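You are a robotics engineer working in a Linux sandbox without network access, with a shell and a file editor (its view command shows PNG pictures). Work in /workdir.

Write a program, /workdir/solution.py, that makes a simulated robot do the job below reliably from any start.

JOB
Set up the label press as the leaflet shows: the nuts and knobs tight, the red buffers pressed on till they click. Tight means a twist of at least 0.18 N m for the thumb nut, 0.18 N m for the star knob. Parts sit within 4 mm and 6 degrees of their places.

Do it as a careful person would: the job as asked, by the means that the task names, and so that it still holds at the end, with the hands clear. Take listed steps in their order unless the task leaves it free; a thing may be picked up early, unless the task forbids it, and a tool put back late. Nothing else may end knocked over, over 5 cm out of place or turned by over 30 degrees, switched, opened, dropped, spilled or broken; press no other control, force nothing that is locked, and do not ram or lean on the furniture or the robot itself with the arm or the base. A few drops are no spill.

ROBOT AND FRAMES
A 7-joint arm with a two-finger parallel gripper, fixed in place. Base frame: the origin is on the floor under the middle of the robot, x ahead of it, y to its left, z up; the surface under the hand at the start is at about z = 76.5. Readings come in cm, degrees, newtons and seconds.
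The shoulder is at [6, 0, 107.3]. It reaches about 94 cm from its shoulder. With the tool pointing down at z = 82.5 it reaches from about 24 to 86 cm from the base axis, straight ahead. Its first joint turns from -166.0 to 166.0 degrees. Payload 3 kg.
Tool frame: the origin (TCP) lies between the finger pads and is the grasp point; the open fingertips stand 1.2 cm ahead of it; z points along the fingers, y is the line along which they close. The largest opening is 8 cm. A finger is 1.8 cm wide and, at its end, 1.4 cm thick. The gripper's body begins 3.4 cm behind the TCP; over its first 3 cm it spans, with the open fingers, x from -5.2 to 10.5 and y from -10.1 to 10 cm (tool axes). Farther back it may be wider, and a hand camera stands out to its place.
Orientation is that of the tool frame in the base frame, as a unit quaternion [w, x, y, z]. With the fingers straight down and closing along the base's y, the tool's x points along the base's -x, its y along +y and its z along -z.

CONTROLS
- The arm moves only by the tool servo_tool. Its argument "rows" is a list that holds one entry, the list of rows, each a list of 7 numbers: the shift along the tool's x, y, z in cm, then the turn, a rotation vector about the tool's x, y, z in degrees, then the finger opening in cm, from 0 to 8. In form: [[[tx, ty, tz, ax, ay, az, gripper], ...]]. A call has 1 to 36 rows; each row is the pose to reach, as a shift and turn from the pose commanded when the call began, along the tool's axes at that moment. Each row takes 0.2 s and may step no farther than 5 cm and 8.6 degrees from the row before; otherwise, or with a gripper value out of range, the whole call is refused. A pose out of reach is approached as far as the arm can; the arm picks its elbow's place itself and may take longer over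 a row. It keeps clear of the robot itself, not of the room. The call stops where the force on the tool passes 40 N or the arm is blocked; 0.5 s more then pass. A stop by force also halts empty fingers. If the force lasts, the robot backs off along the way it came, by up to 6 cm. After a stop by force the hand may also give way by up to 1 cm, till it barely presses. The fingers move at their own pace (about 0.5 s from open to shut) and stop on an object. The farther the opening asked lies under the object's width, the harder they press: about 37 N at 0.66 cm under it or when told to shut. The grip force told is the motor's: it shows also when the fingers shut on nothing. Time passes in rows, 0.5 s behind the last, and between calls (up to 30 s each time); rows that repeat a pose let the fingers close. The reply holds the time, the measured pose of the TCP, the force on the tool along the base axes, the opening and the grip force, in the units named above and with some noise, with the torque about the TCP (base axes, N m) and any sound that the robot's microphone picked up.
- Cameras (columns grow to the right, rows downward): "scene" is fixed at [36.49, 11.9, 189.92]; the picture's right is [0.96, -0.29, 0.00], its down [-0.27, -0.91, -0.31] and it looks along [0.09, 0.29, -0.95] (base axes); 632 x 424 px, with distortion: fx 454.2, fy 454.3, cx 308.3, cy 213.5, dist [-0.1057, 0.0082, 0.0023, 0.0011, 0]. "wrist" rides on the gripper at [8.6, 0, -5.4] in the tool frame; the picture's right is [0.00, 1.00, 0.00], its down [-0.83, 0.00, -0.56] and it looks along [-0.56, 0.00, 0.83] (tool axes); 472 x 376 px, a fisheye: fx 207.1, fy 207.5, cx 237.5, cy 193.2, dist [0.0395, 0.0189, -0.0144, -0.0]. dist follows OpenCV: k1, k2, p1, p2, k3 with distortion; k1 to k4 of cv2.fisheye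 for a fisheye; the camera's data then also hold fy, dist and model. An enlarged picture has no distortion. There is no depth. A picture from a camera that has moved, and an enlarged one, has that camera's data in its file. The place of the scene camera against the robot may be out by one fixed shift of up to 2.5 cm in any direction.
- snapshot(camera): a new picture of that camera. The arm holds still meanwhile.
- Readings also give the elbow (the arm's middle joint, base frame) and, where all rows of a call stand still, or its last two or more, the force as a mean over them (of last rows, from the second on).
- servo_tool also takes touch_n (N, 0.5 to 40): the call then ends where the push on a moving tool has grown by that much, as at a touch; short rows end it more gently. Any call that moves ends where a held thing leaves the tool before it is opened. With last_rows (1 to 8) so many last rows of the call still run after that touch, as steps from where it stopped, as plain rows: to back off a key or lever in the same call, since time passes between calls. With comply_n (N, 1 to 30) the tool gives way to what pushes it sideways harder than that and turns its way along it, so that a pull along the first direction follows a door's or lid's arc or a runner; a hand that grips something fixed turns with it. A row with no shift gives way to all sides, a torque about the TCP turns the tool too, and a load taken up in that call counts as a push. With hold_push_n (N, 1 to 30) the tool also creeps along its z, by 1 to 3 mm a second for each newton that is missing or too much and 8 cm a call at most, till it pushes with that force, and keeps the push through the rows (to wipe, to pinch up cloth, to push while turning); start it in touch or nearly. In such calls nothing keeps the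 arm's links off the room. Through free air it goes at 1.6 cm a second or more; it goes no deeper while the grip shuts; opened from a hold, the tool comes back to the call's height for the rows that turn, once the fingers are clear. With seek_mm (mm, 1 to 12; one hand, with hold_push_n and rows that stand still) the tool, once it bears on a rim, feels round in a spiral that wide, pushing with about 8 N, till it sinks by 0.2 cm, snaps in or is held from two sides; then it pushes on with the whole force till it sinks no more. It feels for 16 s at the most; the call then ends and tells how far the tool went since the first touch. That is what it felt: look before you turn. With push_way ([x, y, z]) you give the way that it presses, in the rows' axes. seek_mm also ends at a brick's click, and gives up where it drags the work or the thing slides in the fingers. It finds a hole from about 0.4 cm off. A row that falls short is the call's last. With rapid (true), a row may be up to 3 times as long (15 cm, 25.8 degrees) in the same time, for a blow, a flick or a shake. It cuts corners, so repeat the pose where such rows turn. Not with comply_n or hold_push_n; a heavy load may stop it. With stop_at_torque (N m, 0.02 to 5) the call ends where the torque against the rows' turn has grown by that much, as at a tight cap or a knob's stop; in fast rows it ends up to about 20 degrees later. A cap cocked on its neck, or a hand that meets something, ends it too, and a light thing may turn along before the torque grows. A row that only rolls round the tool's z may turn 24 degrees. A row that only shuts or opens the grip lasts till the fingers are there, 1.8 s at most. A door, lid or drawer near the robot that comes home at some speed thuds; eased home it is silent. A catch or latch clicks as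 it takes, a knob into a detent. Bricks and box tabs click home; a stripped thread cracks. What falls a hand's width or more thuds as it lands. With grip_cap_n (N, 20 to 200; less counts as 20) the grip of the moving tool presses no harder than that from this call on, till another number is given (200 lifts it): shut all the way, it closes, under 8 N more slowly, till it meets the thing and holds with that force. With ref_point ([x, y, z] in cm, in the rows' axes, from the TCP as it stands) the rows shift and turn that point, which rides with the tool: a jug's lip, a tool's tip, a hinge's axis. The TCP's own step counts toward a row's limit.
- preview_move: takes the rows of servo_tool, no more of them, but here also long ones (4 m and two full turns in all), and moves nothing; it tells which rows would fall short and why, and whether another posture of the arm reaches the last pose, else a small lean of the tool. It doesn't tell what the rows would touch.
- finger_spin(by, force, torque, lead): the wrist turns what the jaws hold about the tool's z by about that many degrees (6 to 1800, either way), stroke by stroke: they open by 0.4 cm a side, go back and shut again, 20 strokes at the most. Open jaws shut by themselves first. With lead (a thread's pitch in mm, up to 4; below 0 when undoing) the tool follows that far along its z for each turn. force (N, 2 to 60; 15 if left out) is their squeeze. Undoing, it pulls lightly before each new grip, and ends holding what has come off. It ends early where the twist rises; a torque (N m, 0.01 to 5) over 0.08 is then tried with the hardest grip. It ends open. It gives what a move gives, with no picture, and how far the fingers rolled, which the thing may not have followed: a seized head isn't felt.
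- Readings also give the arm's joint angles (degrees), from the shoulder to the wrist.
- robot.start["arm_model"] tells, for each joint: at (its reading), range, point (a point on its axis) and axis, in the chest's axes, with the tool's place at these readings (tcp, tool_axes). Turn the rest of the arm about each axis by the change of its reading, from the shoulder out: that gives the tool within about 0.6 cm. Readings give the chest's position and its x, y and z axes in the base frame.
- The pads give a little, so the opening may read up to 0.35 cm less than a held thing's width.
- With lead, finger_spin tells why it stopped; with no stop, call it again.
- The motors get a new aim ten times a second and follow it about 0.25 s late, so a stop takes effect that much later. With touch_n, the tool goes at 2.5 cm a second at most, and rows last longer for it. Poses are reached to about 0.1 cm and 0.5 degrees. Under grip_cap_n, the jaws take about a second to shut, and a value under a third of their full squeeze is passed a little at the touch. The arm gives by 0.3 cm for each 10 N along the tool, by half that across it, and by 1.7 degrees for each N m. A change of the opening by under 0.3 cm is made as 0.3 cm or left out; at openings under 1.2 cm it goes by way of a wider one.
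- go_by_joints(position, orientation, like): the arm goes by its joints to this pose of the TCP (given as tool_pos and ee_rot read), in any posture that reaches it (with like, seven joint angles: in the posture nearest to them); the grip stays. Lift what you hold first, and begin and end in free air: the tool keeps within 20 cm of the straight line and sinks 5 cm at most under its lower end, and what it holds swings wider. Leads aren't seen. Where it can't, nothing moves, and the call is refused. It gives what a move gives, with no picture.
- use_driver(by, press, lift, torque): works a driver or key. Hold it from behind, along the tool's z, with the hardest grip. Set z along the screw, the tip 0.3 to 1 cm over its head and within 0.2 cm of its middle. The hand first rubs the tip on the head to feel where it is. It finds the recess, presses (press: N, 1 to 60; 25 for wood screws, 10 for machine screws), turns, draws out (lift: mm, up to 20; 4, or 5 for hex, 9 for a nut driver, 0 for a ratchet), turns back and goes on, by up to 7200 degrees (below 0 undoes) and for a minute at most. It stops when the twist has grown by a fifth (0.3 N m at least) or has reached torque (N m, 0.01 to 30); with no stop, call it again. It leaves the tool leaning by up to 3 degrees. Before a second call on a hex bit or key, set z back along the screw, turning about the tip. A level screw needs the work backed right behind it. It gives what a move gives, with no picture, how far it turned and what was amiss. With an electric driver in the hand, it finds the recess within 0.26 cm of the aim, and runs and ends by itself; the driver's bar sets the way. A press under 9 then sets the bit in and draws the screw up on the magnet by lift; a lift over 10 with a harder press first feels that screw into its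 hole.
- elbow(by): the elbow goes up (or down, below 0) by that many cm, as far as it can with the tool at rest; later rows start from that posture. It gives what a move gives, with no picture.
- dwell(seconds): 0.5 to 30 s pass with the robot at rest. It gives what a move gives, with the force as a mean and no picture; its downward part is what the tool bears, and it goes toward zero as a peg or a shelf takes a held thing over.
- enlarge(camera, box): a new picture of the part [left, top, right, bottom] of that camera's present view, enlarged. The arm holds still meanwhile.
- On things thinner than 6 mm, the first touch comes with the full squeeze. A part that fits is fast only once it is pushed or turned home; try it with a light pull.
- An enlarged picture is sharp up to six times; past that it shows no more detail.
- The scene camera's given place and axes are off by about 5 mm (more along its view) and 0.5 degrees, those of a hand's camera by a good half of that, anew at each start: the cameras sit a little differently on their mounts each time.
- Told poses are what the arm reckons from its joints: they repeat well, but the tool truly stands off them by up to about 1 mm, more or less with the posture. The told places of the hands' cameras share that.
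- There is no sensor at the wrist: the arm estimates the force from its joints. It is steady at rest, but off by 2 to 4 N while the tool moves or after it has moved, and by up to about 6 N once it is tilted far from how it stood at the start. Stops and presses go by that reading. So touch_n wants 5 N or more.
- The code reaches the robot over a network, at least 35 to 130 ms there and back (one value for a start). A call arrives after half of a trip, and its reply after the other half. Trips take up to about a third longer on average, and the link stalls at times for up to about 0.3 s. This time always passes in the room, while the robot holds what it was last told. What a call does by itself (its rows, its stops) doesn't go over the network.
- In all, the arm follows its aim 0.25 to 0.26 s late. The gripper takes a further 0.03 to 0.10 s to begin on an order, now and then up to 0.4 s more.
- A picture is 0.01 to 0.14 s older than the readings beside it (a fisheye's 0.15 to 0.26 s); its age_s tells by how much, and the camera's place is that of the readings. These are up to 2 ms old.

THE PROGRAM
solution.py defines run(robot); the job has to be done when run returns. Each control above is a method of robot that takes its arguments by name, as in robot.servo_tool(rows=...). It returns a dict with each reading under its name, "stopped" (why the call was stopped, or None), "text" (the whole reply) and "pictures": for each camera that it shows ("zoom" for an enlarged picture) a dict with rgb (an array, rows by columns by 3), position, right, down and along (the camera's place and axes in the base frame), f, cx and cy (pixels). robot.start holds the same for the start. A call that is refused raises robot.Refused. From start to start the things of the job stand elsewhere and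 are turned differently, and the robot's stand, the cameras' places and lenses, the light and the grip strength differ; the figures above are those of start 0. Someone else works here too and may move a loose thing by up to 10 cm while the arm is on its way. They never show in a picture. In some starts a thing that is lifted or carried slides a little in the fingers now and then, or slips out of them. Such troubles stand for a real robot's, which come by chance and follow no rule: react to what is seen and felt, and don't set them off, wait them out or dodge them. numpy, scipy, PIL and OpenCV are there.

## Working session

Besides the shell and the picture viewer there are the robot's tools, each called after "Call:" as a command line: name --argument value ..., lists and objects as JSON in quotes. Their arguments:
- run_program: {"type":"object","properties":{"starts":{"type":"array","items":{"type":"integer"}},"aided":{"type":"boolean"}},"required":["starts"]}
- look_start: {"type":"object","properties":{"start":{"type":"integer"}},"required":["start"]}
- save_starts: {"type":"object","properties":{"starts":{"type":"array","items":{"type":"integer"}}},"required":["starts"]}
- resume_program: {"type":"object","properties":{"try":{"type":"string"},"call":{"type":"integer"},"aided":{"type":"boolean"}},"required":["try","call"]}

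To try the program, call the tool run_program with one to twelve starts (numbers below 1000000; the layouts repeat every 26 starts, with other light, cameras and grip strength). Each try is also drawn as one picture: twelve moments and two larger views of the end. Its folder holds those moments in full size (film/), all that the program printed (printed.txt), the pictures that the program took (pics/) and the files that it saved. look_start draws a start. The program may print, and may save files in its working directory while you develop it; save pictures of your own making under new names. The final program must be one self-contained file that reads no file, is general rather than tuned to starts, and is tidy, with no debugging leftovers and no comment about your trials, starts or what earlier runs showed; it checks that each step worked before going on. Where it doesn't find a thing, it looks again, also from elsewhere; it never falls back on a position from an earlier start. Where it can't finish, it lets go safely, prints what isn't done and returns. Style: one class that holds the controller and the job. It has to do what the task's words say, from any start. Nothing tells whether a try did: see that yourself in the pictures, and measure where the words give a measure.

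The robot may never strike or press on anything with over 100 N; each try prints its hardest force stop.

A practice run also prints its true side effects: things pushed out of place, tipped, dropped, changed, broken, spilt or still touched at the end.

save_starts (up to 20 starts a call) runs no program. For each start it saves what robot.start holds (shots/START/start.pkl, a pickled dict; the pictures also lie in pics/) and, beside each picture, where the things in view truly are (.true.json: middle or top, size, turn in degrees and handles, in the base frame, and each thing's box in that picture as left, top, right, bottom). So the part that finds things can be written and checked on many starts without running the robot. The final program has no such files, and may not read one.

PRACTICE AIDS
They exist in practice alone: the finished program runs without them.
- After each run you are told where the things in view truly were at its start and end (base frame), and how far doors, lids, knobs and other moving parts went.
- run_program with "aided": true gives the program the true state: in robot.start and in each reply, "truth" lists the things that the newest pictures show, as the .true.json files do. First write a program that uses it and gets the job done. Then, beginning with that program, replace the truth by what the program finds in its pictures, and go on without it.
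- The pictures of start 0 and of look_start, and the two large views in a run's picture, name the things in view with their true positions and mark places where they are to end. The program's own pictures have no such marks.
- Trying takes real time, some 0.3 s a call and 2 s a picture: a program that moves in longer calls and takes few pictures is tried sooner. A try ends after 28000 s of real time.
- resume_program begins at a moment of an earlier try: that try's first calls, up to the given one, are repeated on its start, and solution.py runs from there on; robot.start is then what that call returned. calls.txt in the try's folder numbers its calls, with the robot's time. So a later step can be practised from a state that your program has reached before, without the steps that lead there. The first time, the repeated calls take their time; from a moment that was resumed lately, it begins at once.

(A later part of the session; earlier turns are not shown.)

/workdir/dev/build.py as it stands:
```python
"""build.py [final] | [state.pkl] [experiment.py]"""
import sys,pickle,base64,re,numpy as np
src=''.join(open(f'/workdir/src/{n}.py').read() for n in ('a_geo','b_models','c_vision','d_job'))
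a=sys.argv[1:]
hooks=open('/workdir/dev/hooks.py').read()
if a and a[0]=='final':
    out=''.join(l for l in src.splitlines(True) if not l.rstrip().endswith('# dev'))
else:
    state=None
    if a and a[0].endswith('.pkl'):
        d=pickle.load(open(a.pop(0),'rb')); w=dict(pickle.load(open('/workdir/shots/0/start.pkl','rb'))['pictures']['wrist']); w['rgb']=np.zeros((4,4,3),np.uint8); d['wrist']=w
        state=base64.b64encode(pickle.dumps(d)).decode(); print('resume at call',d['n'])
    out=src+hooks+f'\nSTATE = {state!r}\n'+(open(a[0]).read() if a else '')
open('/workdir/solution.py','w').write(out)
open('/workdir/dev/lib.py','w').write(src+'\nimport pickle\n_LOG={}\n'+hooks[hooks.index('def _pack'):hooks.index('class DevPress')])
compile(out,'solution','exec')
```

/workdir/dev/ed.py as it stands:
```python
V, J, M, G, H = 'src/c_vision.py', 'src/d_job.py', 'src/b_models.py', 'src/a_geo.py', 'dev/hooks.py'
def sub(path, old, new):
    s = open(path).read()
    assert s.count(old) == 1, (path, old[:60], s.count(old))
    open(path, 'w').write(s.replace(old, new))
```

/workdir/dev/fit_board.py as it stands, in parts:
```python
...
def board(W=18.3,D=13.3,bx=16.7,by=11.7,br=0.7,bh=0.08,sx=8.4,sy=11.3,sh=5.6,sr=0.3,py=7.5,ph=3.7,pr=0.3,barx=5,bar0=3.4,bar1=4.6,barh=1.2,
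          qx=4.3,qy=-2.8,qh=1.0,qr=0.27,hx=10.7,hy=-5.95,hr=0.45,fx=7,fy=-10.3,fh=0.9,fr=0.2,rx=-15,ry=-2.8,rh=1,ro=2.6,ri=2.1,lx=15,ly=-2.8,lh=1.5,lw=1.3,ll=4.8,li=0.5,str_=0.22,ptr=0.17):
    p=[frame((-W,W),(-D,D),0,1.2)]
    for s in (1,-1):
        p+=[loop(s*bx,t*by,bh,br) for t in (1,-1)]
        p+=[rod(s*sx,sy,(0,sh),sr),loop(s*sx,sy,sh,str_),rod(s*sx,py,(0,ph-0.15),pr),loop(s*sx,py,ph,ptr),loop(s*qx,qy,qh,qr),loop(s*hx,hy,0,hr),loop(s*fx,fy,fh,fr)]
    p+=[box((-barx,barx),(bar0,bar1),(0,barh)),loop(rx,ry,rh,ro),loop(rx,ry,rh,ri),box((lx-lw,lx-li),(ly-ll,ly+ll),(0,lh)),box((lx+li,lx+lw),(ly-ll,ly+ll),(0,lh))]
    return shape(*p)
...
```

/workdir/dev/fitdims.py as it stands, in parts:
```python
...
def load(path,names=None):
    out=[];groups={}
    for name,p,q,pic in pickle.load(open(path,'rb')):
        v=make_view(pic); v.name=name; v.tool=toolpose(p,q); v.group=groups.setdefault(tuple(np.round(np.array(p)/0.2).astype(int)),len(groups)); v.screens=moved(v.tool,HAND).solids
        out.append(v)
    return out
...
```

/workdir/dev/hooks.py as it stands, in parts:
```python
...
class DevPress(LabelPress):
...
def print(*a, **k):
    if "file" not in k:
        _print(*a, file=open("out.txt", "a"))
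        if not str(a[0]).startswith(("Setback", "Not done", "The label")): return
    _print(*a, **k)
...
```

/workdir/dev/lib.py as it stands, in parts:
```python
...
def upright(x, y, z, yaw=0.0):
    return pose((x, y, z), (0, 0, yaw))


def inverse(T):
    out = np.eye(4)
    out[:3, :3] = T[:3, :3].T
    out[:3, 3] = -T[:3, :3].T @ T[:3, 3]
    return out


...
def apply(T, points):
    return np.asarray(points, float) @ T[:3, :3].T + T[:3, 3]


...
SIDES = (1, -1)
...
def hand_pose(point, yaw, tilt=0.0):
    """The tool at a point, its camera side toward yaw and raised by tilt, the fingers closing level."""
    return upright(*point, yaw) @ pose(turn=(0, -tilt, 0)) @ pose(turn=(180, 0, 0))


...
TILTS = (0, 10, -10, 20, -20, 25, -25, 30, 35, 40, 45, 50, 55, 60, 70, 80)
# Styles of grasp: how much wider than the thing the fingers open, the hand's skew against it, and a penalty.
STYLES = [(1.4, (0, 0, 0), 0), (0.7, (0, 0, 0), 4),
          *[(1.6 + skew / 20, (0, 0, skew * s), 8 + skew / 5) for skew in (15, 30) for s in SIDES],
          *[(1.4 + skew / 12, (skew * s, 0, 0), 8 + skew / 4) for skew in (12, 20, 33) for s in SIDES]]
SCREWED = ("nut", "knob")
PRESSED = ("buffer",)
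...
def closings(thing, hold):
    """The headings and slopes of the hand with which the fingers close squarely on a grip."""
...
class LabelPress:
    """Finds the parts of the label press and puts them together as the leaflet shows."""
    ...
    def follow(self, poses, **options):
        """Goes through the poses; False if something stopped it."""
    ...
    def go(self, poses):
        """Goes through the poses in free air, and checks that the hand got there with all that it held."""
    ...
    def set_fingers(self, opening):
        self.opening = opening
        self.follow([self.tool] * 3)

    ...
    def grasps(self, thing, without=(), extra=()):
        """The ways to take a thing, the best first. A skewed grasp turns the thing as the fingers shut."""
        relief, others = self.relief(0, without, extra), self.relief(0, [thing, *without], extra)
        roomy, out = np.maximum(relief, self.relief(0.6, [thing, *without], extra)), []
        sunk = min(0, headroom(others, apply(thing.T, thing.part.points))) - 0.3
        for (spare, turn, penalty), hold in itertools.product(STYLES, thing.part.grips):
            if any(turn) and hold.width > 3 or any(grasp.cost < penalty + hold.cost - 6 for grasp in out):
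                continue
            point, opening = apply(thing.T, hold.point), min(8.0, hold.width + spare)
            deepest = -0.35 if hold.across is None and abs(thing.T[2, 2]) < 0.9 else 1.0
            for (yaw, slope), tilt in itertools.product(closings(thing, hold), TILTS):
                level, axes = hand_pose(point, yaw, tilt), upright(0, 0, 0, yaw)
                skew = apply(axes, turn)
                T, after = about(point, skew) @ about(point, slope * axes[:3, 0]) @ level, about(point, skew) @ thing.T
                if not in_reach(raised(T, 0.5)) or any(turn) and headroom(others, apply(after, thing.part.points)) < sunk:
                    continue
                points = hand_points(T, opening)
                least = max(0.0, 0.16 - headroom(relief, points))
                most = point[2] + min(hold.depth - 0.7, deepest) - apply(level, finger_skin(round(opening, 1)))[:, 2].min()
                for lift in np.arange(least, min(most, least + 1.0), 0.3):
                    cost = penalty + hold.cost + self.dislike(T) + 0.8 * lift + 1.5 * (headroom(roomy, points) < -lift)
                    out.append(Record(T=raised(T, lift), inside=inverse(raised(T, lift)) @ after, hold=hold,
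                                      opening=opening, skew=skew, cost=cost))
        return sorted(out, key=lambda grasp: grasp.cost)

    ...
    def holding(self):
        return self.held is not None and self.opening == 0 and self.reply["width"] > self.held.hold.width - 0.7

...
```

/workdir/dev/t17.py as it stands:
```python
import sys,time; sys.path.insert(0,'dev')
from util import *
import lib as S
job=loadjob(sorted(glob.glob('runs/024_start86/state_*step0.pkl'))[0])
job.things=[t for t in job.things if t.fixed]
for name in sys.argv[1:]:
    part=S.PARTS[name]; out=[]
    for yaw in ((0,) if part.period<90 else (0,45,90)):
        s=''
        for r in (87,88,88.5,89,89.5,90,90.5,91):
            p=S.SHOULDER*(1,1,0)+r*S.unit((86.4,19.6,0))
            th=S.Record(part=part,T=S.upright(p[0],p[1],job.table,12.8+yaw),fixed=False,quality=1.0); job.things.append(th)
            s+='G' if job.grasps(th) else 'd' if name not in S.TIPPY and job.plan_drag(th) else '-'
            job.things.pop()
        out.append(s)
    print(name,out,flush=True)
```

View /workdir/dev/m1.png

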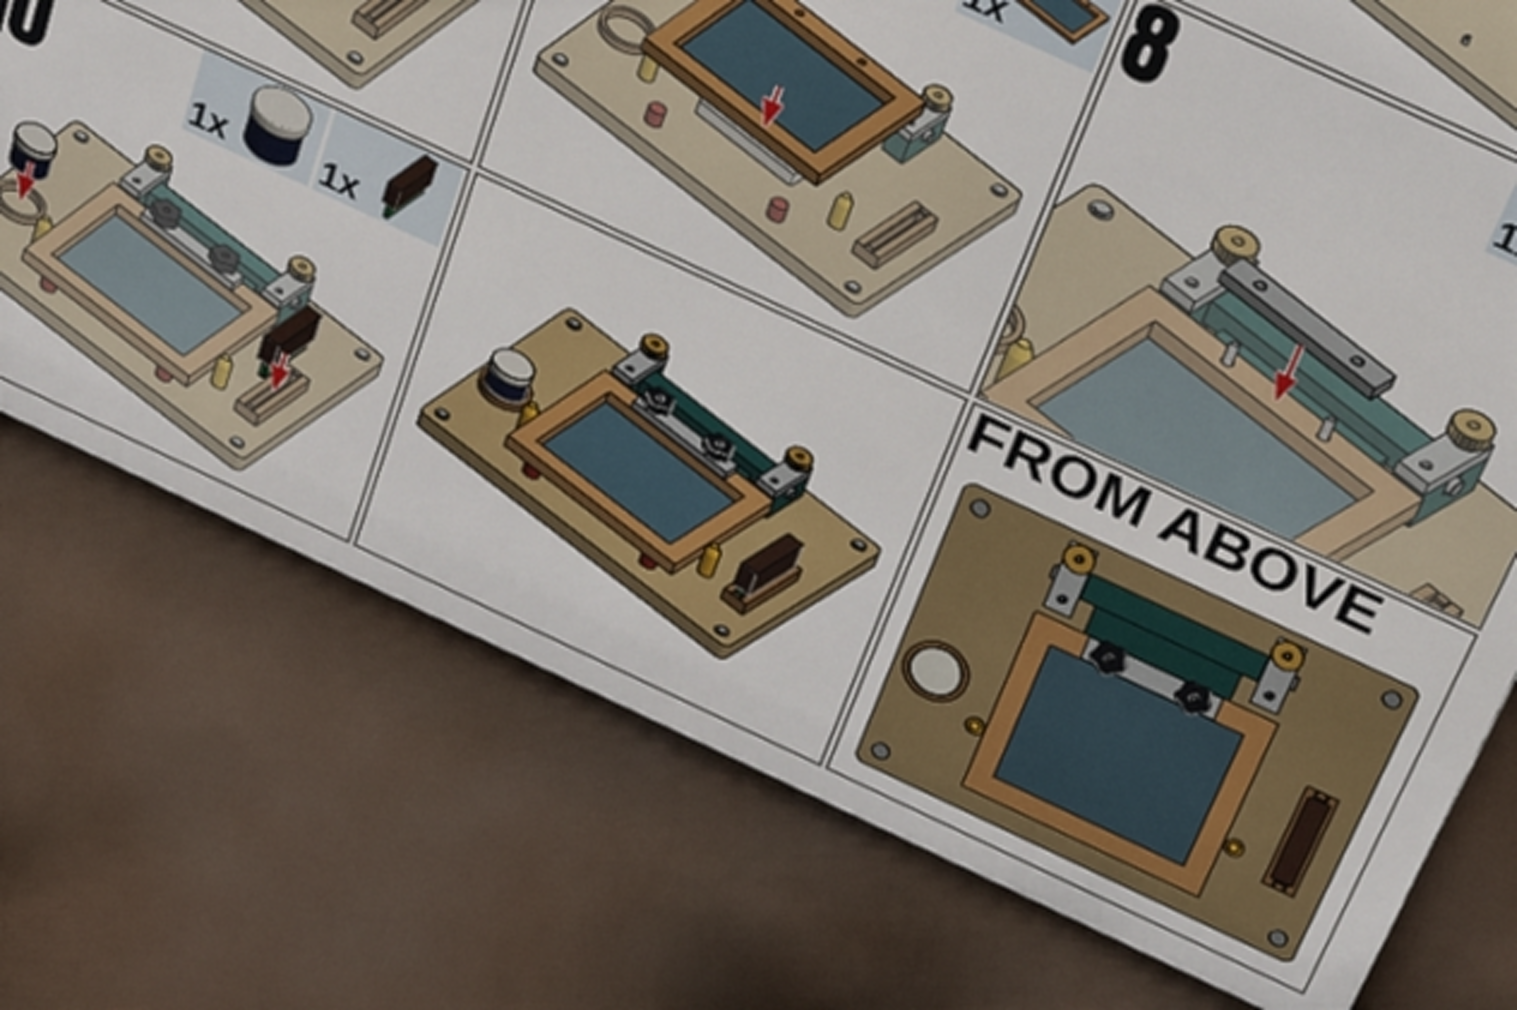

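```bash
cd /workdir && export OMP_NUM_THREADS=1 OPENBLAS_NUM_THREADS=1 && python3 dev/build.py && (timeout 500 python3 dev/t17.py block strap pot peg squeegee & timeout 500 python3 dev/t17.py nut knob buffer clamp platen; wait); python3 - <<'EOF'
import json,glob,numpy as np
for s in range(16):
    th={}
    for c in ('scene','wrist'):
        try:
            for t in json.load(open(f'/workdir/shots/{s}/pics/000_{c}.true.json'))['things']: th[(t['name'],tuple(t['centre']))]=t
        except Exception as e: pass
    far=sorted(((np.hypot(c[0]-6,c[1]),n.split()[-1]) for (n,c) in th if 'leaflet' not in n and 'stand' not in n),reverse=True)[:3]
    print(s,[(round(r,1),n) for r,n in far])
EOF
ls shots
```

```text
block ['GGGdd---', 'GGGGGGGd', 'GGGGGGGG']
nut ['GGGd----']
strap ['GGG-----', 'GGGGGGdd', 'GGGGGGGG']
pot ['GGGGd---']
knob ['GGGd----']
peg ['GGGGG---']
squeegee ['GGGGGGGG', 'GGGGGGGG', 'GG------']
buffer ['GGGd----']
clamp ['GGGGGGGG', 'GGGGdddd', 'ddd-----']
platen ['GGGGGGGG', 'GGGGGddd', 'dddd----']
0 [(np.float64(88.3), 'strap'), (np.float64(84.9), 'screen'), (np.float64(79.9), 'pot')]
1 [(np.float64(83.1), 'screen'), (np.float64(81.3), 'block'), (np.float64(76.8), 'pot')]
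2 [(np.float64(84.2), 'block'), (np.float64(82.1), 'pot'), (np.float64(75.7), 'peg')]
3 [(np.float64(84.1), 'screen'), (np.float64(81.9), 'buffer'), (np.float64(80.5), 'strap')]
4 [(np.float64(82.0), 'block'), (np.float64(78.3), 'peg'), (np.float64(78.3), 'peg')]
5 [(np.float64(88.2), 'pot'), (np.float64(87.3), 'block'), (np.float64(84.0), 'strap')]
6 [(np.float64(88.8), 'block'), (np.float64(82.8), 'nut'), (np.float64(79.5), 'strap')]
7 [(np.float64(79.3), 'peg'), (np.float64(78.7), 'squeegee'), (np.float64(74.0), 'screen')]
8 [(np.float64(88.6), 'pot'), (np.float64(81.6), 'buffer'), (np.float64(79.1), 'block')]
9 [(np.float64(77.4), 'squeegee'), (np.float64(73.2), 'peg'), (np.float64(72.6), 'screen')]
10 [(np.float64(81.1), 'screen'), (np.float64(78.6), 'squeegee'), (np.float64(72.7), 'pot')]
11 [(np.float64(85.1), 'pot'), (np.float64(83.2), 'screen'), (np.float64(76.8), 'buffer')]
12 [(np.float64(89.3), 'pot'), (np.float64(81.6), 'screen'), (np.float64(76.2), 'strap')]
13 [(np.float64(80.8), 'squeegee'), (np.float64(80.1), 'screen'), (np.float64(73.9), 'buffer')]
14 [(np.float64(81.9), 'peg'), (np.float64(81.9), 'screen'), (np.float64(80.7), 'block')]
15 [(np.float64(87.1), 'squeegee'), (np.float64(81.7), 'screen'), (np.float64(77.8), 'block')]
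0
1
10
11
12
13
14
15
2
3
4
5
6
7
8
9
```

```bash
cd /workdir && export OMP_NUM_THREADS=1 OPENBLAS_NUM_THREADS=1 && cat > /tmp/e2.py <<'EOF'
import sys; sys.path.insert(0,'dev')
from ed import *
sub(J,'''# Styles of grasp: how much wider than the thing the fingers open, the hand's skew against it, and a penalty.
STYLES = [(1.4, (0, 0, 0), 0), (0.7, (0, 0, 0), 4),
          *[(1.6 + skew / 20, (0, 0, skew * s), 8 + skew / 5) for skew in (15, 30) for s in SIDES],
          *[(1.4 + skew / 12, (skew * s, 0, 0), 8 + skew / 4) for skew in (12, 20, 33) for s in SIDES]]
''','''# Styles of grasp: how much wider than the thing the fingers open, the hand's skew against it, how far short
# of the grip an outstretched hand stays, and a penalty.
STYLES = [(1.4, (0, 0, 0), 0, 0), (0.7, (0, 0, 0), 0, 4),
          *[(1.6 + skew / 20, (0, 0, skew * s), 0, 8 + skew / 5) for skew in (15, 30) for s in SIDES],
          *[(1.4 + skew / 12, (skew * s, 0, 0), 0, 8 + skew / 4) for skew in (12, 20, 33) for s in SIDES],
          *[(1.4, (0, 0, 0), short, 12 + 6 * short) for short in (0.5, 0.9)]]
''')
sub(J,'''        for (spare, turn, penalty), hold in''','''        for (spare, turn, short, penalty), hold in''')
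sub(J,'''                level, axes = hand_pose(point, yaw, tilt), upright(0, 0, 0, yaw)
                skew = apply(axes, turn)
''','''                axes = upright(0, 0, 0, yaw)
                level, skew = hand_pose(point - short * axes[:3, 0], yaw, tilt), apply(axes, turn)
''')
sub(J,'''            for (yaw, slope), tilt in itertools.product(closings(thing, hold), TILTS):''','''            for (yaw, slope), tilt in itertools.product(closings(thing, hold), [t for t in TILTS if t >= 40 or not short]):''')
EOF
python3 /tmp/e2.py && python3 dev/build.py && (timeout 500 python3 dev/t17.py block strap pot peg squeegee & timeout 500 python3 dev/t17.py nut knob buffer clamp platen; wait)
```

```text
block ['GGGGG---', 'GGGGGGGd', 'GGGGGGGG']
nut ['GGGGG---']
strap ['GGGG----', 'GGGGGGdd', 'GGGGGGGG']
knob ['GGGGG---']
pot ['GGGGGG--']
peg ['GGGGGGG-']
squeegee ['GGGGGGGG', 'GGGGGGGG', 'GG------']
buffer ['GGGGG---']
clamp ['GGGGGGGG', 'GGGGGddd', 'ddd-----']
platen ['GGGGGGGG', 'GGGGGGdd', 'dddd----']
```

```bash
cd /workdir && cat > dev/x10.py <<'EOF'
_R = {}
def _chaos_go(self, poses):
    if not _R:
        rng = _R["rng"] = np.random.default_rng(int(self.robot.start["pictures"]["wrist"]["rgb"].sum()) + 5)
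        _R["steps"] = {int(rng.choice([2, 7, 1])), int(rng.choice([12, 13])), int(rng.choice([16, 17, 15]))}
        print("CHAOS at", _R["steps"])
    if self.held and self.done in _R["steps"] and _s._getframe(2).f_code.co_name == "hover":
        _R["steps"].discard(self.done)
        cut = int(_R["rng"].integers(2 if _R["rng"].random() < 0.4 else len(poses)))
        self.follow(poses[:cut + 1] + [poses[cut]])
        print("CHAOS drop", self.held.part.name, "board", apply(inverse(self.board.T), self.tool[:3, 3]).round(1))
        self.set_fingers(min(8.0, self.held.hold.width + 2)); self.robot.dwell(seconds=1); self.set_fingers(0.0)
    	
        if self.holding(): print("CHAOS still held")
        raise RuntimeError("CHAOS slip")
    return LabelPress.go(self, poses)
DevPress.go = _chaos_go
EOF
sed -i '/^    \t$/d' dev/x10.py; python3 dev/build.py dev/x10.py
```

```text
(no output)
```

Call:
run_program --starts '[104,106,107,109,110,112,113,114,116,117,118,119]' --aided true

```text
start 104: the program ran to its end; ended at 383 s after 202 calls; force stops 0; side effects: none; picture: runs/026_start104/film.png
truly, at the start (base frame, cm): bearing block middle [61.4, 51.8, 76.0], turned 68.0 degrees; bearing strap middle [69.8, 1.9, 75.0], turned -103.0 degrees; guide peg middle [64.8, 32.5, 77.2], turned -33.0 degrees; bearing block middle [66.7, 23.2, 76.0], turned -10.0 degrees; bearing strap middle [86.8, 35.6, 75.0], turned 89.0 degrees; guide peg middle [47.4, 61.1, 77.2], turned -95.0 degrees; hinge arm middle [6.4, 70.4, 76.4], turned -52.0 degrees; label platen middle [57.2, 26.9, 75.3], turned 56.0 degrees; label screen middle [23.5, 83.1, 75.3], turned -115.0 degrees; screen clamp middle [7.3, 55.9, 75.0], turned -66.0 degrees; label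 squeegee middle [70.1, 15.9, 77.2], turned -149.0 degrees; sealed ink pot middle [72.2, 44.7, 76.6], turned 18.0 degrees; thumb nut middle [22.1, 38.2, 75.2], turned 50.0 degrees; rubber buffer middle [31.0, 29.9, 75.4], turned 84.0 degrees; thumb nut middle [77.6, 7.0, 75.2], turned -170.0 degrees; rubber buffer middle [45.1, 21.1, 75.4], turned 155.0 degrees
truly, at the end (base frame, cm): bearing block middle [38.8, 58.0, 78.0], turned 135.0 degrees; bearing strap middle [50.9, 45.9, 80.0], turned -45.0 degrees; guide peg middle [64.8, 32.5, 77.2], turned -33.0 degrees; bearing block middle [50.9, 45.9, 78.0], turned -45.0 degrees; bearing strap middle [92.2, 43.3, 75.0], turned 74.0 degrees; guide peg middle [47.4, 61.1, 77.2], turned -95.0 degrees; hinge arm middle [43.1, 49.9, 79.6], turned -45.0 degrees; label platen middle [57.2, 26.9, 75.3], turned 56.0 degrees; label screen middle [23.5, 83.1, 75.3], turned -115.0 degrees; screen clamp middle [7.3, 55.9, 75.0], turned -66.0 degrees; label squeegee middle [70.1, 15.9, 77.2], turned -149.0 degrees; sealed ink pot middle [72.2, 44.7, 76.6], turned 18.0 degrees; thumb nut middle [22.1, 38.2, 75.2], turned 50.0 degrees; rubber buffer middle [31.0, 29.9, 75.4], turned 84.0 degrees; thumb nut middle [77.6, 7.0, 75.2], turned -170.0 degrees; rubber buffer middle [45.1, 21.1, 75.4], turned 155.0 degrees
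Setback: CHAOS slip
Setback: the strap is not where it was
Setback: the strap can't be taken where it lies
Setback: the strap can't be taken where it lies
Setback: the strap can't be taken where it lies
Setback: the strap can't be taken where it lies
Setback: the strap can't be taken where it lies
Setback: the strap can't be taken where it lies
Not done: strap, nut, nut, platen, buffer, buffer, peg, peg, screen, clamp, knob, knob, pot, squeegee

start 106: the program ran to its end; ended at 2203 s after 993 calls; force stops 0; side effects: none; picture: runs/026_start106/film.png
truly, at the start (base frame, cm): bearing block middle [85.7, 27.4, 76.0], turned 41.0 degrees; bearing strap middle [69.9, -9.1, 75.0], turned 164.0 degrees; guide peg middle [81.0, 10.1, 77.2], turned -121.0 degrees; bearing block middle [70.5, 35.2, 76.0], turned -136.0 degrees; bearing strap middle [57.1, 17.6, 75.0], turned -113.0 degrees; guide peg middle [65.6, 39.4, 77.2], turned 69.0 degrees; hinge arm middle [17.7, 47.3, 76.4], turned 24.0 degrees; label platen middle [68.5, 18.4, 75.3], turned -40.0 degrees; label screen middle [27.8, 72.4, 75.3], turned 23.0 degrees; screen clamp middle [1.5, 60.4, 75.0], turned -79.0 degrees; label squeegee middle [76.2, -1.5, 77.2], turned -137.0 degrees; sealed ink pot middle [87.3, 11.6, 76.6], turned -170.0 degrees; thumb nut middle [48.9, 10.4, 75.2], turned 70.0 degrees; rubber buffer middle [53.7, 12.2, 75.4], turned -114.0 degrees; thumb nut middle [67.5, -1.6, 75.2], turned -52.0 degrees; rubber buffer middle [43.5, 7.1, 75.4], turned 23.0 degrees
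truly, at the end (base frame, cm): bearing block middle [42.4, 47.4, 78.0], turned -45.0 degrees; bearing strap middle [42.4, 47.4, 80.0], turned -45.0 degrees; guide peg middle [45.2, 22.7, 77.8], turned -101.0 degrees; bearing block middle [54.4, 35.3, 78.0], turned 135.0 degrees; bearing strap middle [54.5, 35.3, 80.0], turned -45.0 degrees; guide peg middle [29.8, 38.1, 77.8], turned 102.0 degrees; hinge arm middle [46.4, 39.6, 79.6], turned -45.0 degrees; label screen middle [39.6, 32.7, 79.1], turned -45.0 degrees; screen clamp middle [44.9, 38.0, 80.4], turned -45.0 degrees; label squeegee middle [50.3, 21.7, 79.2], turned -135.0 degrees; sealed ink pot middle [28.7, 43.3, 78.6], turned 34.0 degrees; thumb nut middle [55.8, 36.7, 81.2], turned 112.0 degrees; thumb nut middle [43.8, 48.7, 81.2], turned 33.0 degrees; star knob middle [47.3, 35.5, 81.8], turned -105.0 degrees; star knob middle [42.4, 40.5, 81.8], turned 124.0 degrees; peg stand middle [74.9, 23.4, 75.4], turned -45.0 degrees
Setback: the block is not where it was
Setback: the block slipped out of the fingers
Setback: CHAOS slip
Setback: CHAOS slip
Setback: CHAOS slip
The label press is set up.

start 107: the program ran to its end; ended at 1767 s after 799 calls; force stops 0; side effects: none; picture: runs/026_start107/film.png
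truly, at the start (base frame, cm): bearing block middle [46.0, 16.7, 76.0], turned 180.0 degrees; bearing strap middle [52.3, 22.7, 75.0], turned 132.0 degrees; guide peg middle [61.9, 43.6, 77.2], turned -113.0 degrees; bearing block middle [49.6, 8.4, 76.0], turned -72.0 degrees; bearing strap middle [80.0, 31.8, 75.0], turned -106.0 degrees; guide peg middle [45.0, 61.2, 77.2], turned 10.0 degrees; hinge arm middle [5.1, 65.4, 76.4], turned -44.0 degrees; label platen middle [61.3, 27.3, 75.3], turned -41.0 degrees; label screen middle [27.1, 81.4, 75.3], turned 71.0 degrees; screen clamp middle [-1.8, 58.0, 75.0], turned -15.0 degrees; label squeegee middle [69.8, 2.4, 77.2], turned -156.0 degrees; sealed ink pot middle [66.4, 16.0, 76.6], turned 74.0 degrees; thumb nut middle [53.1, 49.4, 75.2], turned -59.0 degrees; rubber buffer middle [39.5, 13.8, 75.4], turned 7.0 degrees; thumb nut middle [43.2, 22.1, 75.2], turned 137.0 degrees; rubber buffer middle [74.8, 44.4, 75.4], turned -163.0 degrees
truly, at the end (base frame, cm): bearing block middle [35.3, 54.5, 78.0], turned 135.0 degrees; bearing strap middle [47.4, 42.4, 80.0], turned 135.0 degrees; guide peg middle [38.1, 29.8, 77.8], turned -79.0 degrees; bearing block middle [47.4, 42.4, 78.0], turned -45.0 degrees; bearing strap middle [35.4, 54.4, 80.0], turned -45.0 degrees; guide peg middle [22.7, 45.1, 77.8], turned 25.0 degrees; hinge arm middle [39.5, 46.4, 79.6], turned -45.0 degrees; label screen middle [32.7, 39.6, 79.1], turned -45.0 degrees; screen clamp middle [38.0, 44.8, 80.4], turned -45.0 degrees; label squeegee middle [43.3, 28.9, 79.2], turned -135.0 degrees; sealed ink pot middle [21.9, 50.4, 78.6], turned 134.0 degrees; thumb nut middle [36.7, 55.8, 81.2], turned 70.0 degrees; thumb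 nut middle [48.7, 43.8, 81.3], turned -57.0 degrees; star knob middle [35.5, 47.3, 81.8], turned -154.0 degrees; star knob middle [40.4, 42.4, 81.8], turned -47.0 degrees; peg stand middle [67.9, 30.4, 75.4], turned -45.0 degrees
Setback: the block is not where it was
Setback: CHAOS slip
Setback: CHAOS slip
Setback: CHAOS slip
The label press is set up.

start 109: the program ran to its end; ended at 899 s after 399 calls; force stops 0; side effects: none; picture: runs/026_start109/film.png
truly, at the start (base frame, cm): bearing block middle [66.6, 17.5, 76.0], turned 5.0 degrees; bearing strap middle [57.6, 8.7, 75.0], turned -69.0 degrees; guide peg middle [76.6, 36.1, 77.2], turned -144.0 degrees; bearing block middle [92.6, 11.2, 76.0], turned 11.0 degrees; bearing strap middle [90.0, 1.5, 75.0], turned 58.0 degrees; guide peg middle [72.5, 39.8, 77.2], turned 73.0 degrees; hinge arm middle [25.9, 55.9, 76.4], turned 146.0 degrees; label platen middle [74.6, 20.2, 75.3], turned -45.0 degrees; label screen middle [34.8, 71.8, 75.3], turned -50.0 degrees; screen clamp middle [10.0, 54.2, 75.0], turned -16.0 degrees; label squeegee middle [67.4, 38.5, 77.2], turned 141.0 degrees; sealed ink pot middle [88.3, 31.8, 76.6], turned -179.0 degrees; thumb nut middle [69.7, 1.8, 75.2], turned 140.0 degrees; rubber buffer middle [75.3, 11.8, 75.4], turned -30.0 degrees; thumb nut middle [42.6, 17.3, 75.2], turned -67.0 degrees; rubber buffer middle [61.4, 14.2, 75.4], turned 35.0 degrees
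truly, at the end (base frame, cm): bearing block middle [61.5, 35.3, 78.0], turned -45.0 degrees; bearing strap middle [61.6, 35.4, 80.0], turned -45.0 degrees; guide peg middle [76.6, 36.1, 77.2], turned -144.0 degrees; bearing block middle [49.5, 47.3, 78.0], turned -45.0 degrees; bearing strap middle [49.5, 47.4, 80.0], turned 135.0 degrees; guide peg middle [72.5, 39.8, 77.2], turned 73.0 degrees; hinge arm middle [53.6, 39.4, 79.6], turned -45.0 degrees; label platen middle [62.5, 18.0, 77.2], turned -7.0 degrees; label screen middle [34.8, 71.8, 75.3], turned -50.0 degrees; screen clamp middle [10.0, 54.2, 75.0], turned -16.0 degrees; label squeegee middle [67.4, 38.5, 77.2], turned 141.0 degrees; sealed ink pot middle [88.3, 31.8, 76.6], turned -179.0 degrees; thumb nut middle [62.9, 36.7, 81.2], turned -170.0 degrees; rubber buffer middle [75.3, 11.8, 75.4], turned -30.0 degrees; thumb nut middle [50.8, 48.7, 81.2], turned -54.0 degrees; rubber buffer middle [61.4, 14.2, 75.4], turned 35.0 degrees
Setback: CHAOS slip
Setback: the platen slipped out of the fingers
Setback: the platen is not where it was
Setback: the platen is not where it was
Setback: the platen is not where it was
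Setback: the platen is not where it was
Setback: the platen is not where it was
Setback: the platen is not where it was
Not done: platen, buffer, buffer, peg, peg, screen, clamp, knob, knob, pot, squeegee

start 110: the program ran to its end; ended at 1728 s after 822 calls; force stops 4, the hardest at 40 N; side effects: none; picture: runs/026_start110/film.png
truly, at the start (base frame, cm): bearing block middle [66.3, -8.6, 76.0], turned 90.0 degrees; bearing strap middle [80.5, 28.1, 75.0], turned 152.0 degrees; guide peg middle [62.7, 40.6, 77.2], turned -126.0 degrees; bearing block middle [88.6, 32.7, 76.0], turned 131.0 degrees; bearing strap middle [57.4, 3.0, 75.0], turned 77.0 degrees; guide peg middle [77.2, 14.4, 77.2], turned 142.0 degrees; hinge arm middle [16.0, 53.8, 76.4], turned -40.0 degrees; label platen middle [66.0, 17.6, 75.3], turned -86.0 degrees; label screen middle [26.4, 69.6, 75.3], turned -37.0 degrees; screen clamp middle [2.3, 52.5, 75.0], turned -70.0 degrees; label squeegee middle [77.4, 0.9, 77.2], turned -123.0 degrees; sealed ink pot middle [71.4, 8.6, 76.6], turned -58.0 degrees; thumb nut middle [86.0, 21.6, 75.2], turned 155.0 degrees; rubber buffer middle [54.0, 10.6, 75.4], turned 164.0 degrees; thumb nut middle [64.7, 35.6, 75.2], turned 139.0 degrees; rubber buffer middle [66.0, 2.8, 75.4], turned 3.0 degrees
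truly, at the end (base frame, cm): bearing block middle [54.4, 35.3, 78.0], turned 135.0 degrees; bearing strap middle [42.4, 47.3, 80.0], turned 135.0 degrees; guide peg middle [29.8, 38.1, 77.8], turned -111.0 degrees; bearing block middle [42.4, 47.3, 78.0], turned 135.0 degrees; bearing strap middle [54.5, 35.4, 80.0], turned 135.0 degrees; guide peg middle [45.1, 22.8, 77.8], turned 157.0 degrees; hinge arm middle [46.6, 39.4, 79.6], turned -45.0 degrees; label screen middle [39.6, 32.6, 79.1], turned -45.0 degrees; screen clamp middle [45.0, 37.8, 80.4], turned -45.0 degrees; label squeegee middle [50.3, 21.7, 79.2], turned -135.0 degrees; sealed ink pot middle [29.0, 43.3, 78.6], turned 2.0 degrees; thumb nut middle [43.8, 48.7, 81.2], turned 93.0 degrees; thumb nut middle [55.8, 36.7, 81.2], turned 32.0 degrees; star knob middle [47.4, 35.4, 81.8], turned 111.0 degrees; star knob middle [42.5, 40.3, 81.8], turned 59.0 degrees; peg stand middle [75.0, 23.3, 75.4], turned -45.0 degrees
Setback: CHAOS slip
Setback: CHAOS slip
Setback: CHAOS slip
The label press is set up.

start 112: the program ran to its end; ended at 1626 s after 748 calls; force stops 0; side effects: none; picture: runs/026_start112/film.png
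truly, at the start (base frame, cm): bearing block middle [85.1, 0.2, 76.0], turned -14.0 degrees; bearing strap middle [69.0, 0.5, 75.0], turned -32.0 degrees; guide peg middle [56.1, 52.5, 77.2], turned 154.0 degrees; bearing block middle [63.7, -4.2, 76.0], turned -139.0 degrees; bearing strap middle [75.0, 7.6, 75.0], turned 139.0 degrees; guide peg middle [64.7, 39.3, 77.2], turned -81.0 degrees; hinge arm middle [14.9, 52.8, 76.4], turned -45.0 degrees; label platen middle [67.9, 15.8, 75.3], turned -60.0 degrees; label screen middle [32.0, 64.5, 75.3], turned -60.0 degrees; screen clamp middle [19.9, 30.6, 75.0], turned -51.0 degrees; label squeegee middle [76.1, -2.9, 77.2], turned 94.0 degrees; sealed ink pot middle [92.4, 19.6, 76.6], turned -69.0 degrees; thumb nut middle [60.7, 5.0, 75.2], turned 108.0 degrees; rubber buffer middle [57.7, -4.8, 75.4], turned -102.0 degrees; thumb nut middle [33.5, 20.6, 75.2], turned 144.0 degrees; rubber buffer middle [82.3, 28.8, 75.4], turned 179.0 degrees
truly, at the end (base frame, cm): bearing block middle [46.0, 43.8, 78.0], turned -45.0 degrees; bearing strap middle [46.0, 43.8, 80.0], turned -45.0 degrees; guide peg middle [33.3, 34.5, 77.8], turned 153.0 degrees; bearing block middle [58.0, 31.8, 78.0], turned -45.0 degrees; bearing strap middle [58.0, 31.8, 80.0], turned 134.0 degrees; guide peg middle [48.7, 19.2, 77.8], turned -111.0 degrees; hinge arm middle [50.2, 35.9, 79.6], turned -45.0 degrees; label screen middle [43.3, 29.0, 79.2], turned -45.0 degrees; screen clamp middle [48.7, 34.3, 80.4], turned -45.0 degrees; label squeegee middle [53.9, 18.2, 79.2], turned 45.0 degrees; sealed ink pot middle [32.3, 39.9, 78.6], turned -169.0 degrees; thumb nut middle [59.3, 33.2, 81.3], turned -135.0 degrees; thumb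 nut middle [47.3, 45.2, 81.2], turned 158.0 degrees; star knob middle [51.1, 31.8, 81.8], turned -158.0 degrees; star knob middle [46.2, 36.7, 81.8], turned -124.0 degrees; peg stand middle [78.5, 19.8, 75.4], turned -45.0 degrees
Setback: CHAOS slip
Setback: the arm slipped out of the fingers
Setback: the screen is not where it was
Setback: CHAOS slip
Setback: CHAOS slip
The label press is set up.

start 113: the program ran to its end; ended at 1862 s after 857 calls; force stops 1, the hardest at 40 N; side effects: none; picture: runs/026_start113/film.png
truly, at the start (base frame, cm): bearing block middle [38.6, 13.7, 76.0], turned -101.0 degrees; bearing strap middle [54.7, 9.3, 75.0], turned 52.0 degrees; guide peg middle [43.7, 55.7, 75.2], turned 137.0 degrees; bearing block middle [63.3, 0.6, 76.0], turned 5.0 degrees; bearing strap middle [67.8, 7.6, 75.0], turned 143.0 degrees; guide peg middle [67.6, 39.5, 77.2], turned 63.0 degrees; hinge arm middle [6.9, 62.5, 76.4], turned -42.0 degrees; label platen middle [58.6, 28.4, 75.3], turned 138.0 degrees; label screen middle [20.1, 71.2, 75.3], turned -43.0 degrees; screen clamp middle [6.4, 51.7, 75.0], turned -41.0 degrees; label squeegee middle [80.6, 20.6, 77.2], turned -12.0 degrees; sealed ink pot middle [61.4, 15.7, 76.6], turned 115.0 degrees; thumb nut middle [67.1, 20.6, 75.2], turned -126.0 degrees; rubber buffer middle [44.2, 9.9, 75.4], turned 37.0 degrees; thumb nut middle [48.5, 6.9, 75.2], turned 169.0 degrees; rubber buffer middle [30.3, 22.4, 75.4], turned -67.0 degrees
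truly, at the end (base frame, cm): bearing block middle [47.4, 42.5, 78.0], turned -46.0 degrees; bearing strap middle [35.4, 54.5, 80.0], turned 135.0 degrees; guide peg middle [22.8, 45.1, 77.8], turned 132.0 degrees; bearing block middle [35.3, 54.4, 78.0], turned 135.0 degrees; bearing strap middle [47.4, 42.4, 80.0], turned 135.0 degrees; guide peg middle [38.1, 29.7, 77.8], turned 79.0 degrees; hinge arm middle [39.6, 46.5, 79.6], turned -45.0 degrees; label screen middle [32.7, 39.6, 79.1], turned -45.0 degrees; screen clamp middle [38.0, 44.9, 80.4], turned -45.0 degrees; label squeegee middle [43.2, 28.8, 79.2], turned 45.0 degrees; sealed ink pot middle [21.9, 50.4, 78.6], turned -72.0 degrees; thumb nut middle [36.7, 55.8, 81.2], turned 31.0 degrees; thumb nut middle [48.7, 43.8, 81.2], turned -171.0 degrees; star knob middle [35.5, 47.4, 81.8], turned -91.0 degrees; star knob middle [40.5, 42.5, 81.8], turned -160.0 degrees; peg stand middle [67.9, 30.4, 75.4], turned -45.0 degrees
Setback: CHAOS slip
Setback: the buffer has turned in the fingers
Setback: CHAOS slip
Setback: CHAOS slip
The label press is set up.

start 114: the program ran to its end; ended at 1662 s after 744 calls; force stops 0; side effects: none; picture: runs/026_start114/film.png
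truly, at the start (base frame, cm): bearing block middle [49.6, 16.2, 76.0], turned -105.0 degrees; bearing strap middle [65.3, 9.5, 75.0], turned 39.0 degrees; guide peg middle [73.3, 12.1, 77.2], turned -34.0 degrees; bearing block middle [46.5, 58.7, 76.0], turned 178.0 degrees; bearing strap middle [60.2, 0.7, 75.0], turned -112.0 degrees; guide peg middle [51.7, 27.2, 77.2], turned -19.0 degrees; hinge arm middle [4.6, 60.0, 76.4], turned -54.0 degrees; label platen middle [59.3, 29.6, 75.3], turned -44.0 degrees; label screen middle [18.1, 80.2, 75.3], turned -37.0 degrees; screen clamp middle [25.8, 67.4, 75.0], turned 41.0 degrees; label squeegee middle [74.4, 38.8, 77.2], turned 18.0 degrees; sealed ink pot middle [76.2, 18.9, 76.6], turned 56.0 degrees; thumb nut middle [53.8, 20.1, 75.2], turned 31.0 degrees; rubber buffer middle [49.2, 5.7, 75.4], turned 63.0 degrees; thumb nut middle [56.0, 46.6, 75.2], turned 64.0 degrees; rubber buffer middle [66.7, 23.3, 75.4], turned -25.0 degrees
truly, at the end (base frame, cm): bearing block middle [47.4, 42.4, 78.0], turned -45.0 degrees; bearing strap middle [35.4, 54.5, 80.0], turned 135.0 degrees; guide peg middle [22.7, 45.2, 77.8], turned 27.0 degrees; bearing block middle [35.3, 54.4, 78.0], turned 136.0 degrees; bearing strap middle [47.4, 42.4, 80.0], turned -45.0 degrees; guide peg middle [38.1, 29.8, 77.8], turned -5.0 degrees; hinge arm middle [39.5, 46.5, 79.6], turned -45.0 degrees; label screen middle [32.5, 39.7, 79.1], turned -46.0 degrees; screen clamp middle [37.9, 44.9, 80.4], turned -46.0 degrees; label squeegee middle [43.3, 28.8, 79.2], turned 45.0 degrees; sealed ink pot middle [21.9, 50.3, 78.6], turned 116.0 degrees; thumb nut middle [48.7, 43.8, 81.2], turned 100.0 degrees; thumb nut middle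 [36.7, 55.8, 81.2], turned -131.0 degrees; star knob middle [35.4, 47.4, 81.8], turned -107.0 degrees; star knob middle [40.3, 42.5, 81.8], turned -151.0 degrees; peg stand middle [67.9, 30.4, 75.4], turned -45.0 degrees
Setback: CHAOS slip
Setback: CHAOS slip
Setback: CHAOS slip
The label press is set up.

start 116: the program ran to its end; ended at 1654 s after 749 calls; force stops 0; side effects: none; picture: runs/026_start116/film.png
truly, at the start (base frame, cm): bearing block middle [53.1, 13.8, 76.0], turned 108.0 degrees; bearing strap middle [81.5, 10.1, 75.0], turned 88.0 degrees; guide peg middle [58.6, 51.5, 77.2], turned -17.0 degrees; bearing block middle [42.4, 18.4, 76.0], turned -115.0 degrees; bearing strap middle [79.5, -0.1, 75.0], turned 55.0 degrees; guide peg middle [76.2, 5.5, 77.2], turned 124.0 degrees; hinge arm middle [17.5, 55.5, 76.4], turned -43.0 degrees; label platen middle [69.6, 23.8, 75.3], turned -36.0 degrees; label screen middle [27.0, 78.9, 75.3], turned -15.0 degrees; screen clamp middle [15.3, 44.9, 75.0], turned 145.0 degrees; label squeegee middle [75.9, 17.6, 77.2], turned -141.0 degrees; sealed ink pot middle [88.4, 34.3, 76.6], turned 155.0 degrees; thumb nut middle [70.8, 37.7, 75.2], turned -22.0 degrees; rubber buffer middle [61.0, 13.8, 75.4], turned -43.0 degrees; thumb nut middle [65.2, 0.7, 75.2], turned -79.0 degrees; rubber buffer middle [59.9, 20.5, 75.4], turned -59.0 degrees
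truly, at the end (base frame, cm): bearing block middle [58.0, 38.8, 78.0], turned 135.0 degrees; bearing strap middle [58.0, 39.0, 80.0], turned 135.0 degrees; guide peg middle [33.2, 41.7, 77.8], turned 11.0 degrees; bearing block middle [45.9, 50.9, 78.0], turned -45.0 degrees; bearing strap middle [45.9, 50.9, 80.0], turned 135.0 degrees; guide peg middle [48.7, 26.3, 77.8], turned 154.0 degrees; hinge arm middle [50.0, 43.0, 79.6], turned -45.0 degrees; label screen middle [43.0, 36.3, 79.1], turned -46.0 degrees; screen clamp middle [48.4, 41.5, 80.4], turned 135.0 degrees; label squeegee middle [53.8, 25.3, 79.2], turned -135.0 degrees; sealed ink pot middle [32.3, 46.8, 78.6], turned 77.0 degrees; thumb nut middle [47.3, 52.3, 81.2], turned -179.0 degrees; thumb nut middle [59.3, 40.3, 81.2], turned -52.0 degrees; star knob middle [50.9, 39.0, 81.8], turned -57.0 degrees; star knob middle [46.0, 44.0, 81.8], turned 161.0 degrees; peg stand middle [78.5, 26.9, 75.4], turned -45.0 degrees
Setback: CHAOS slip
Setback: the nut slipped out of the fingers
Setback: CHAOS slip
Setback: CHAOS slip
The label press is set up.

start 117: the program ran to its end; ended at 1883 s after 866 calls; force stops 0; side effects: none; picture: runs/026_start117/film.png
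truly, at the start (base frame, cm): bearing block middle [49.6, 57.0, 76.0], turned 46.0 degrees; bearing strap middle [64.3, 4.0, 75.0], turned 87.0 degrees; guide peg middle [67.5, 38.1, 77.2], turned -116.0 degrees; bearing block middle [47.0, 12.6, 76.0], turned -150.0 degrees; bearing strap middle [33.6, 19.2, 75.0], turned 172.0 degrees; guide peg middle [53.7, 5.0, 77.2], turned -115.0 degrees; hinge arm middle [8.0, 61.1, 76.4], turned -45.0 degrees; label platen middle [59.5, 28.5, 75.3], turned -41.0 degrees; label screen middle [17.2, 79.3, 75.3], turned -15.0 degrees; screen clamp middle [2.8, 55.1, 75.0], turned 124.0 degrees; label squeegee middle [74.2, 43.4, 77.2], turned -149.0 degrees; sealed ink pot middle [49.5, 19.0, 76.6], turned -77.0 degrees; thumb nut middle [56.3, -2.6, 75.2], turned -171.0 degrees; rubber buffer middle [70.6, 35.8, 75.4], turned -47.0 degrees; thumb nut middle [61.1, 45.4, 75.2], turned -154.0 degrees; rubber buffer middle [52.8, 24.0, 75.4], turned 134.0 degrees
truly, at the end (base frame, cm): bearing block middle [47.3, 42.4, 78.0], turned -45.0 degrees; bearing strap middle [47.4, 42.5, 80.0], turned 135.0 degrees; guide peg middle [38.1, 29.8, 77.8], turned -101.0 degrees; bearing block middle [35.3, 54.4, 78.0], turned -45.0 degrees; bearing strap middle [35.3, 54.5, 80.0], turned 135.0 degrees; guide peg middle [22.7, 45.1, 77.8], turned -56.0 degrees; hinge arm middle [39.4, 46.6, 79.6], turned -45.0 degrees; label screen middle [32.5, 39.7, 79.1], turned -45.0 degrees; screen clamp middle [37.8, 45.1, 80.4], turned 135.0 degrees; label squeegee middle [43.3, 28.9, 79.2], turned 45.0 degrees; sealed ink pot middle [21.7, 50.2, 78.6], turned -32.0 degrees; thumb nut middle [48.7, 43.8, 81.2], turned -127.0 degrees;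 thumb nut middle [36.7, 55.8, 81.2], turned -51.0 degrees; star knob middle [35.4, 47.5, 81.8], turned 90.0 degrees; star knob middle [40.3, 42.5, 81.8], turned 134.0 degrees; peg stand middle [67.9, 30.4, 75.4], turned -45.0 degrees
Setback: the block is not where it was
Setback: CHAOS slip
Setback: CHAOS slip
Setback: CHAOS slip
Setback: the fingers missed the squeegee
Setback: the squeegee is not where it was
The label press is set up.

start 118: the program ran to its end; ended at 1796 s after 825 calls; force stops 0; side effects: none; picture: runs/026_start118/film.png
truly, at the start (base frame, cm): bearing block middle [40.8, 13.0, 76.0], turned -139.0 degrees; bearing strap middle [70.9, -11.1, 75.0], turned 91.0 degrees; guide peg middle [48.2, 13.0, 77.2], turned -170.0 degrees; bearing block middle [81.3, 29.1, 76.0], turned -178.0 degrees; bearing strap middle [76.2, 4.2, 75.0], turned -37.0 degrees; guide peg middle [86.2, 16.8, 77.2], turned 24.0 degrees; hinge arm middle [9.2, 58.7, 76.4], turned -41.0 degrees; label platen middle [61.8, -1.8, 75.3], turned 32.0 degrees; label screen middle [35.9, 76.2, 75.3], turned 61.0 degrees; screen clamp middle [12.6, 43.9, 75.0], turned -52.0 degrees; label squeegee middle [65.4, 17.8, 77.2], turned 56.0 degrees; sealed ink pot middle [67.7, 8.9, 76.6], turned -153.0 degrees; thumb nut middle [59.5, 50.5, 75.2], turned 29.0 degrees; rubber buffer middle [57.1, 20.6, 75.4], turned -148.0 degrees; thumb nut middle [60.7, 10.7, 75.2], turned -8.0 degrees; rubber buffer middle [76.1, 12.9, 75.4], turned -35.0 degrees
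truly, at the end (base frame, cm): bearing block middle [54.4, 35.3, 78.0], turned -45.0 degrees; bearing strap middle [54.4, 35.3, 80.0], turned 135.0 degrees; guide peg middle [45.2, 22.7, 77.8], turned -150.0 degrees; bearing block middle [42.4, 47.4, 78.0], turned 135.0 degrees; bearing strap middle [42.5, 47.4, 80.0], turned -46.0 degrees; guide peg middle [29.8, 38.0, 77.8], turned 84.0 degrees; hinge arm middle [46.6, 39.4, 79.6], turned -45.0 degrees; label screen middle [39.7, 32.5, 79.1], turned -45.0 degrees; screen clamp middle [45.0, 37.8, 80.4], turned -45.0 degrees; label squeegee middle [50.3, 21.7, 79.2], turned 44.0 degrees; sealed ink pot middle [29.0, 43.3, 78.6], turned -93.0 degrees; thumb nut middle [55.8, 36.7, 81.2], turned -166.0 degrees; thumb nut middle [43.8, 48.7, 81.2], turned 23.0 degrees; star knob middle [42.5, 40.3, 81.8], turned 169.0 degrees; star knob middle [47.5, 35.3, 81.8], turned 117.0 degrees; peg stand middle [75.0, 23.3, 75.4], turned -45.0 degrees
Setback: CHAOS slip
Setback: CHAOS slip
Setback: CHAOS slip
The label press is set up.

start 119: the program ran to its end; ended at 1703 s after 795 calls; force stops 0; side effects: none; picture: runs/026_start119/film.png
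truly, at the start (base frame, cm): bearing block middle [82.4, 14.7, 76.0], turned -49.0 degrees; bearing strap middle [56.1, 19.3, 75.0], turned 158.0 degrees; guide peg middle [62.6, 42.0, 77.2], turned -89.0 degrees; bearing block middle [57.8, -5.3, 76.0], turned -120.0 degrees; bearing strap middle [65.0, 5.2, 75.0], turned 61.0 degrees; guide peg middle [68.0, 39.1, 77.2], turned -126.0 degrees; hinge arm middle [11.9, 59.5, 76.4], turned -53.0 degrees; label platen middle [63.2, 26.2, 75.3], turned -44.0 degrees; label screen middle [28.4, 78.6, 75.3], turned -148.0 degrees; screen clamp middle [4.1, 52.6, 75.0], turned -62.0 degrees; label squeegee middle [84.1, 38.5, 77.2], turned -43.0 degrees; sealed ink pot middle [60.3, 13.4, 76.6], turned -74.0 degrees; thumb nut middle [46.4, 14.3, 75.2], turned -101.0 degrees; rubber buffer middle [52.7, 0.5, 75.4], turned 97.0 degrees; thumb nut middle [72.9, 11.5, 75.2], turned 93.0 degrees; rubber buffer middle [49.3, 4.5, 75.4], turned -6.0 degrees
truly, at the end (base frame, cm): bearing block middle [51.0, 38.9, 78.0], turned -45.0 degrees; bearing strap middle [38.8, 50.9, 80.0], turned 135.0 degrees; guide peg middle [41.6, 26.2, 77.8], turned -34.0 degrees; bearing block middle [38.8, 50.9, 78.0], turned -45.0 degrees; bearing strap middle [51.0, 38.9, 80.0], turned 135.0 degrees; guide peg middle [26.2, 41.6, 77.8], turned -96.0 degrees; hinge arm middle [43.1, 42.9, 79.6], turned -45.0 degrees; label screen middle [36.2, 36.1, 79.1], turned -45.0 degrees; screen clamp middle [41.5, 41.4, 80.4], turned -45.0 degrees; label squeegee middle [46.8, 25.2, 79.2], turned -136.0 degrees; sealed ink pot middle [25.4, 46.8, 78.6], turned -14.0 degrees; thumb nut middle [40.2, 52.3, 81.2], turned -61.0 degrees; thumb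 nut middle [52.3, 40.2, 81.3], turned -171.0 degrees; star knob middle [39.1, 43.8, 81.8], turned -165.0 degrees; star knob middle [44.0, 38.8, 81.8], turned -44.0 degrees; peg stand middle [71.4, 26.9, 75.4], turned -45.0 degrees
Setback: CHAOS slip
Setback: the arm slipped out of the fingers
Setback: CHAOS slip
Setback: CHAOS slip
The label press is set up.
```

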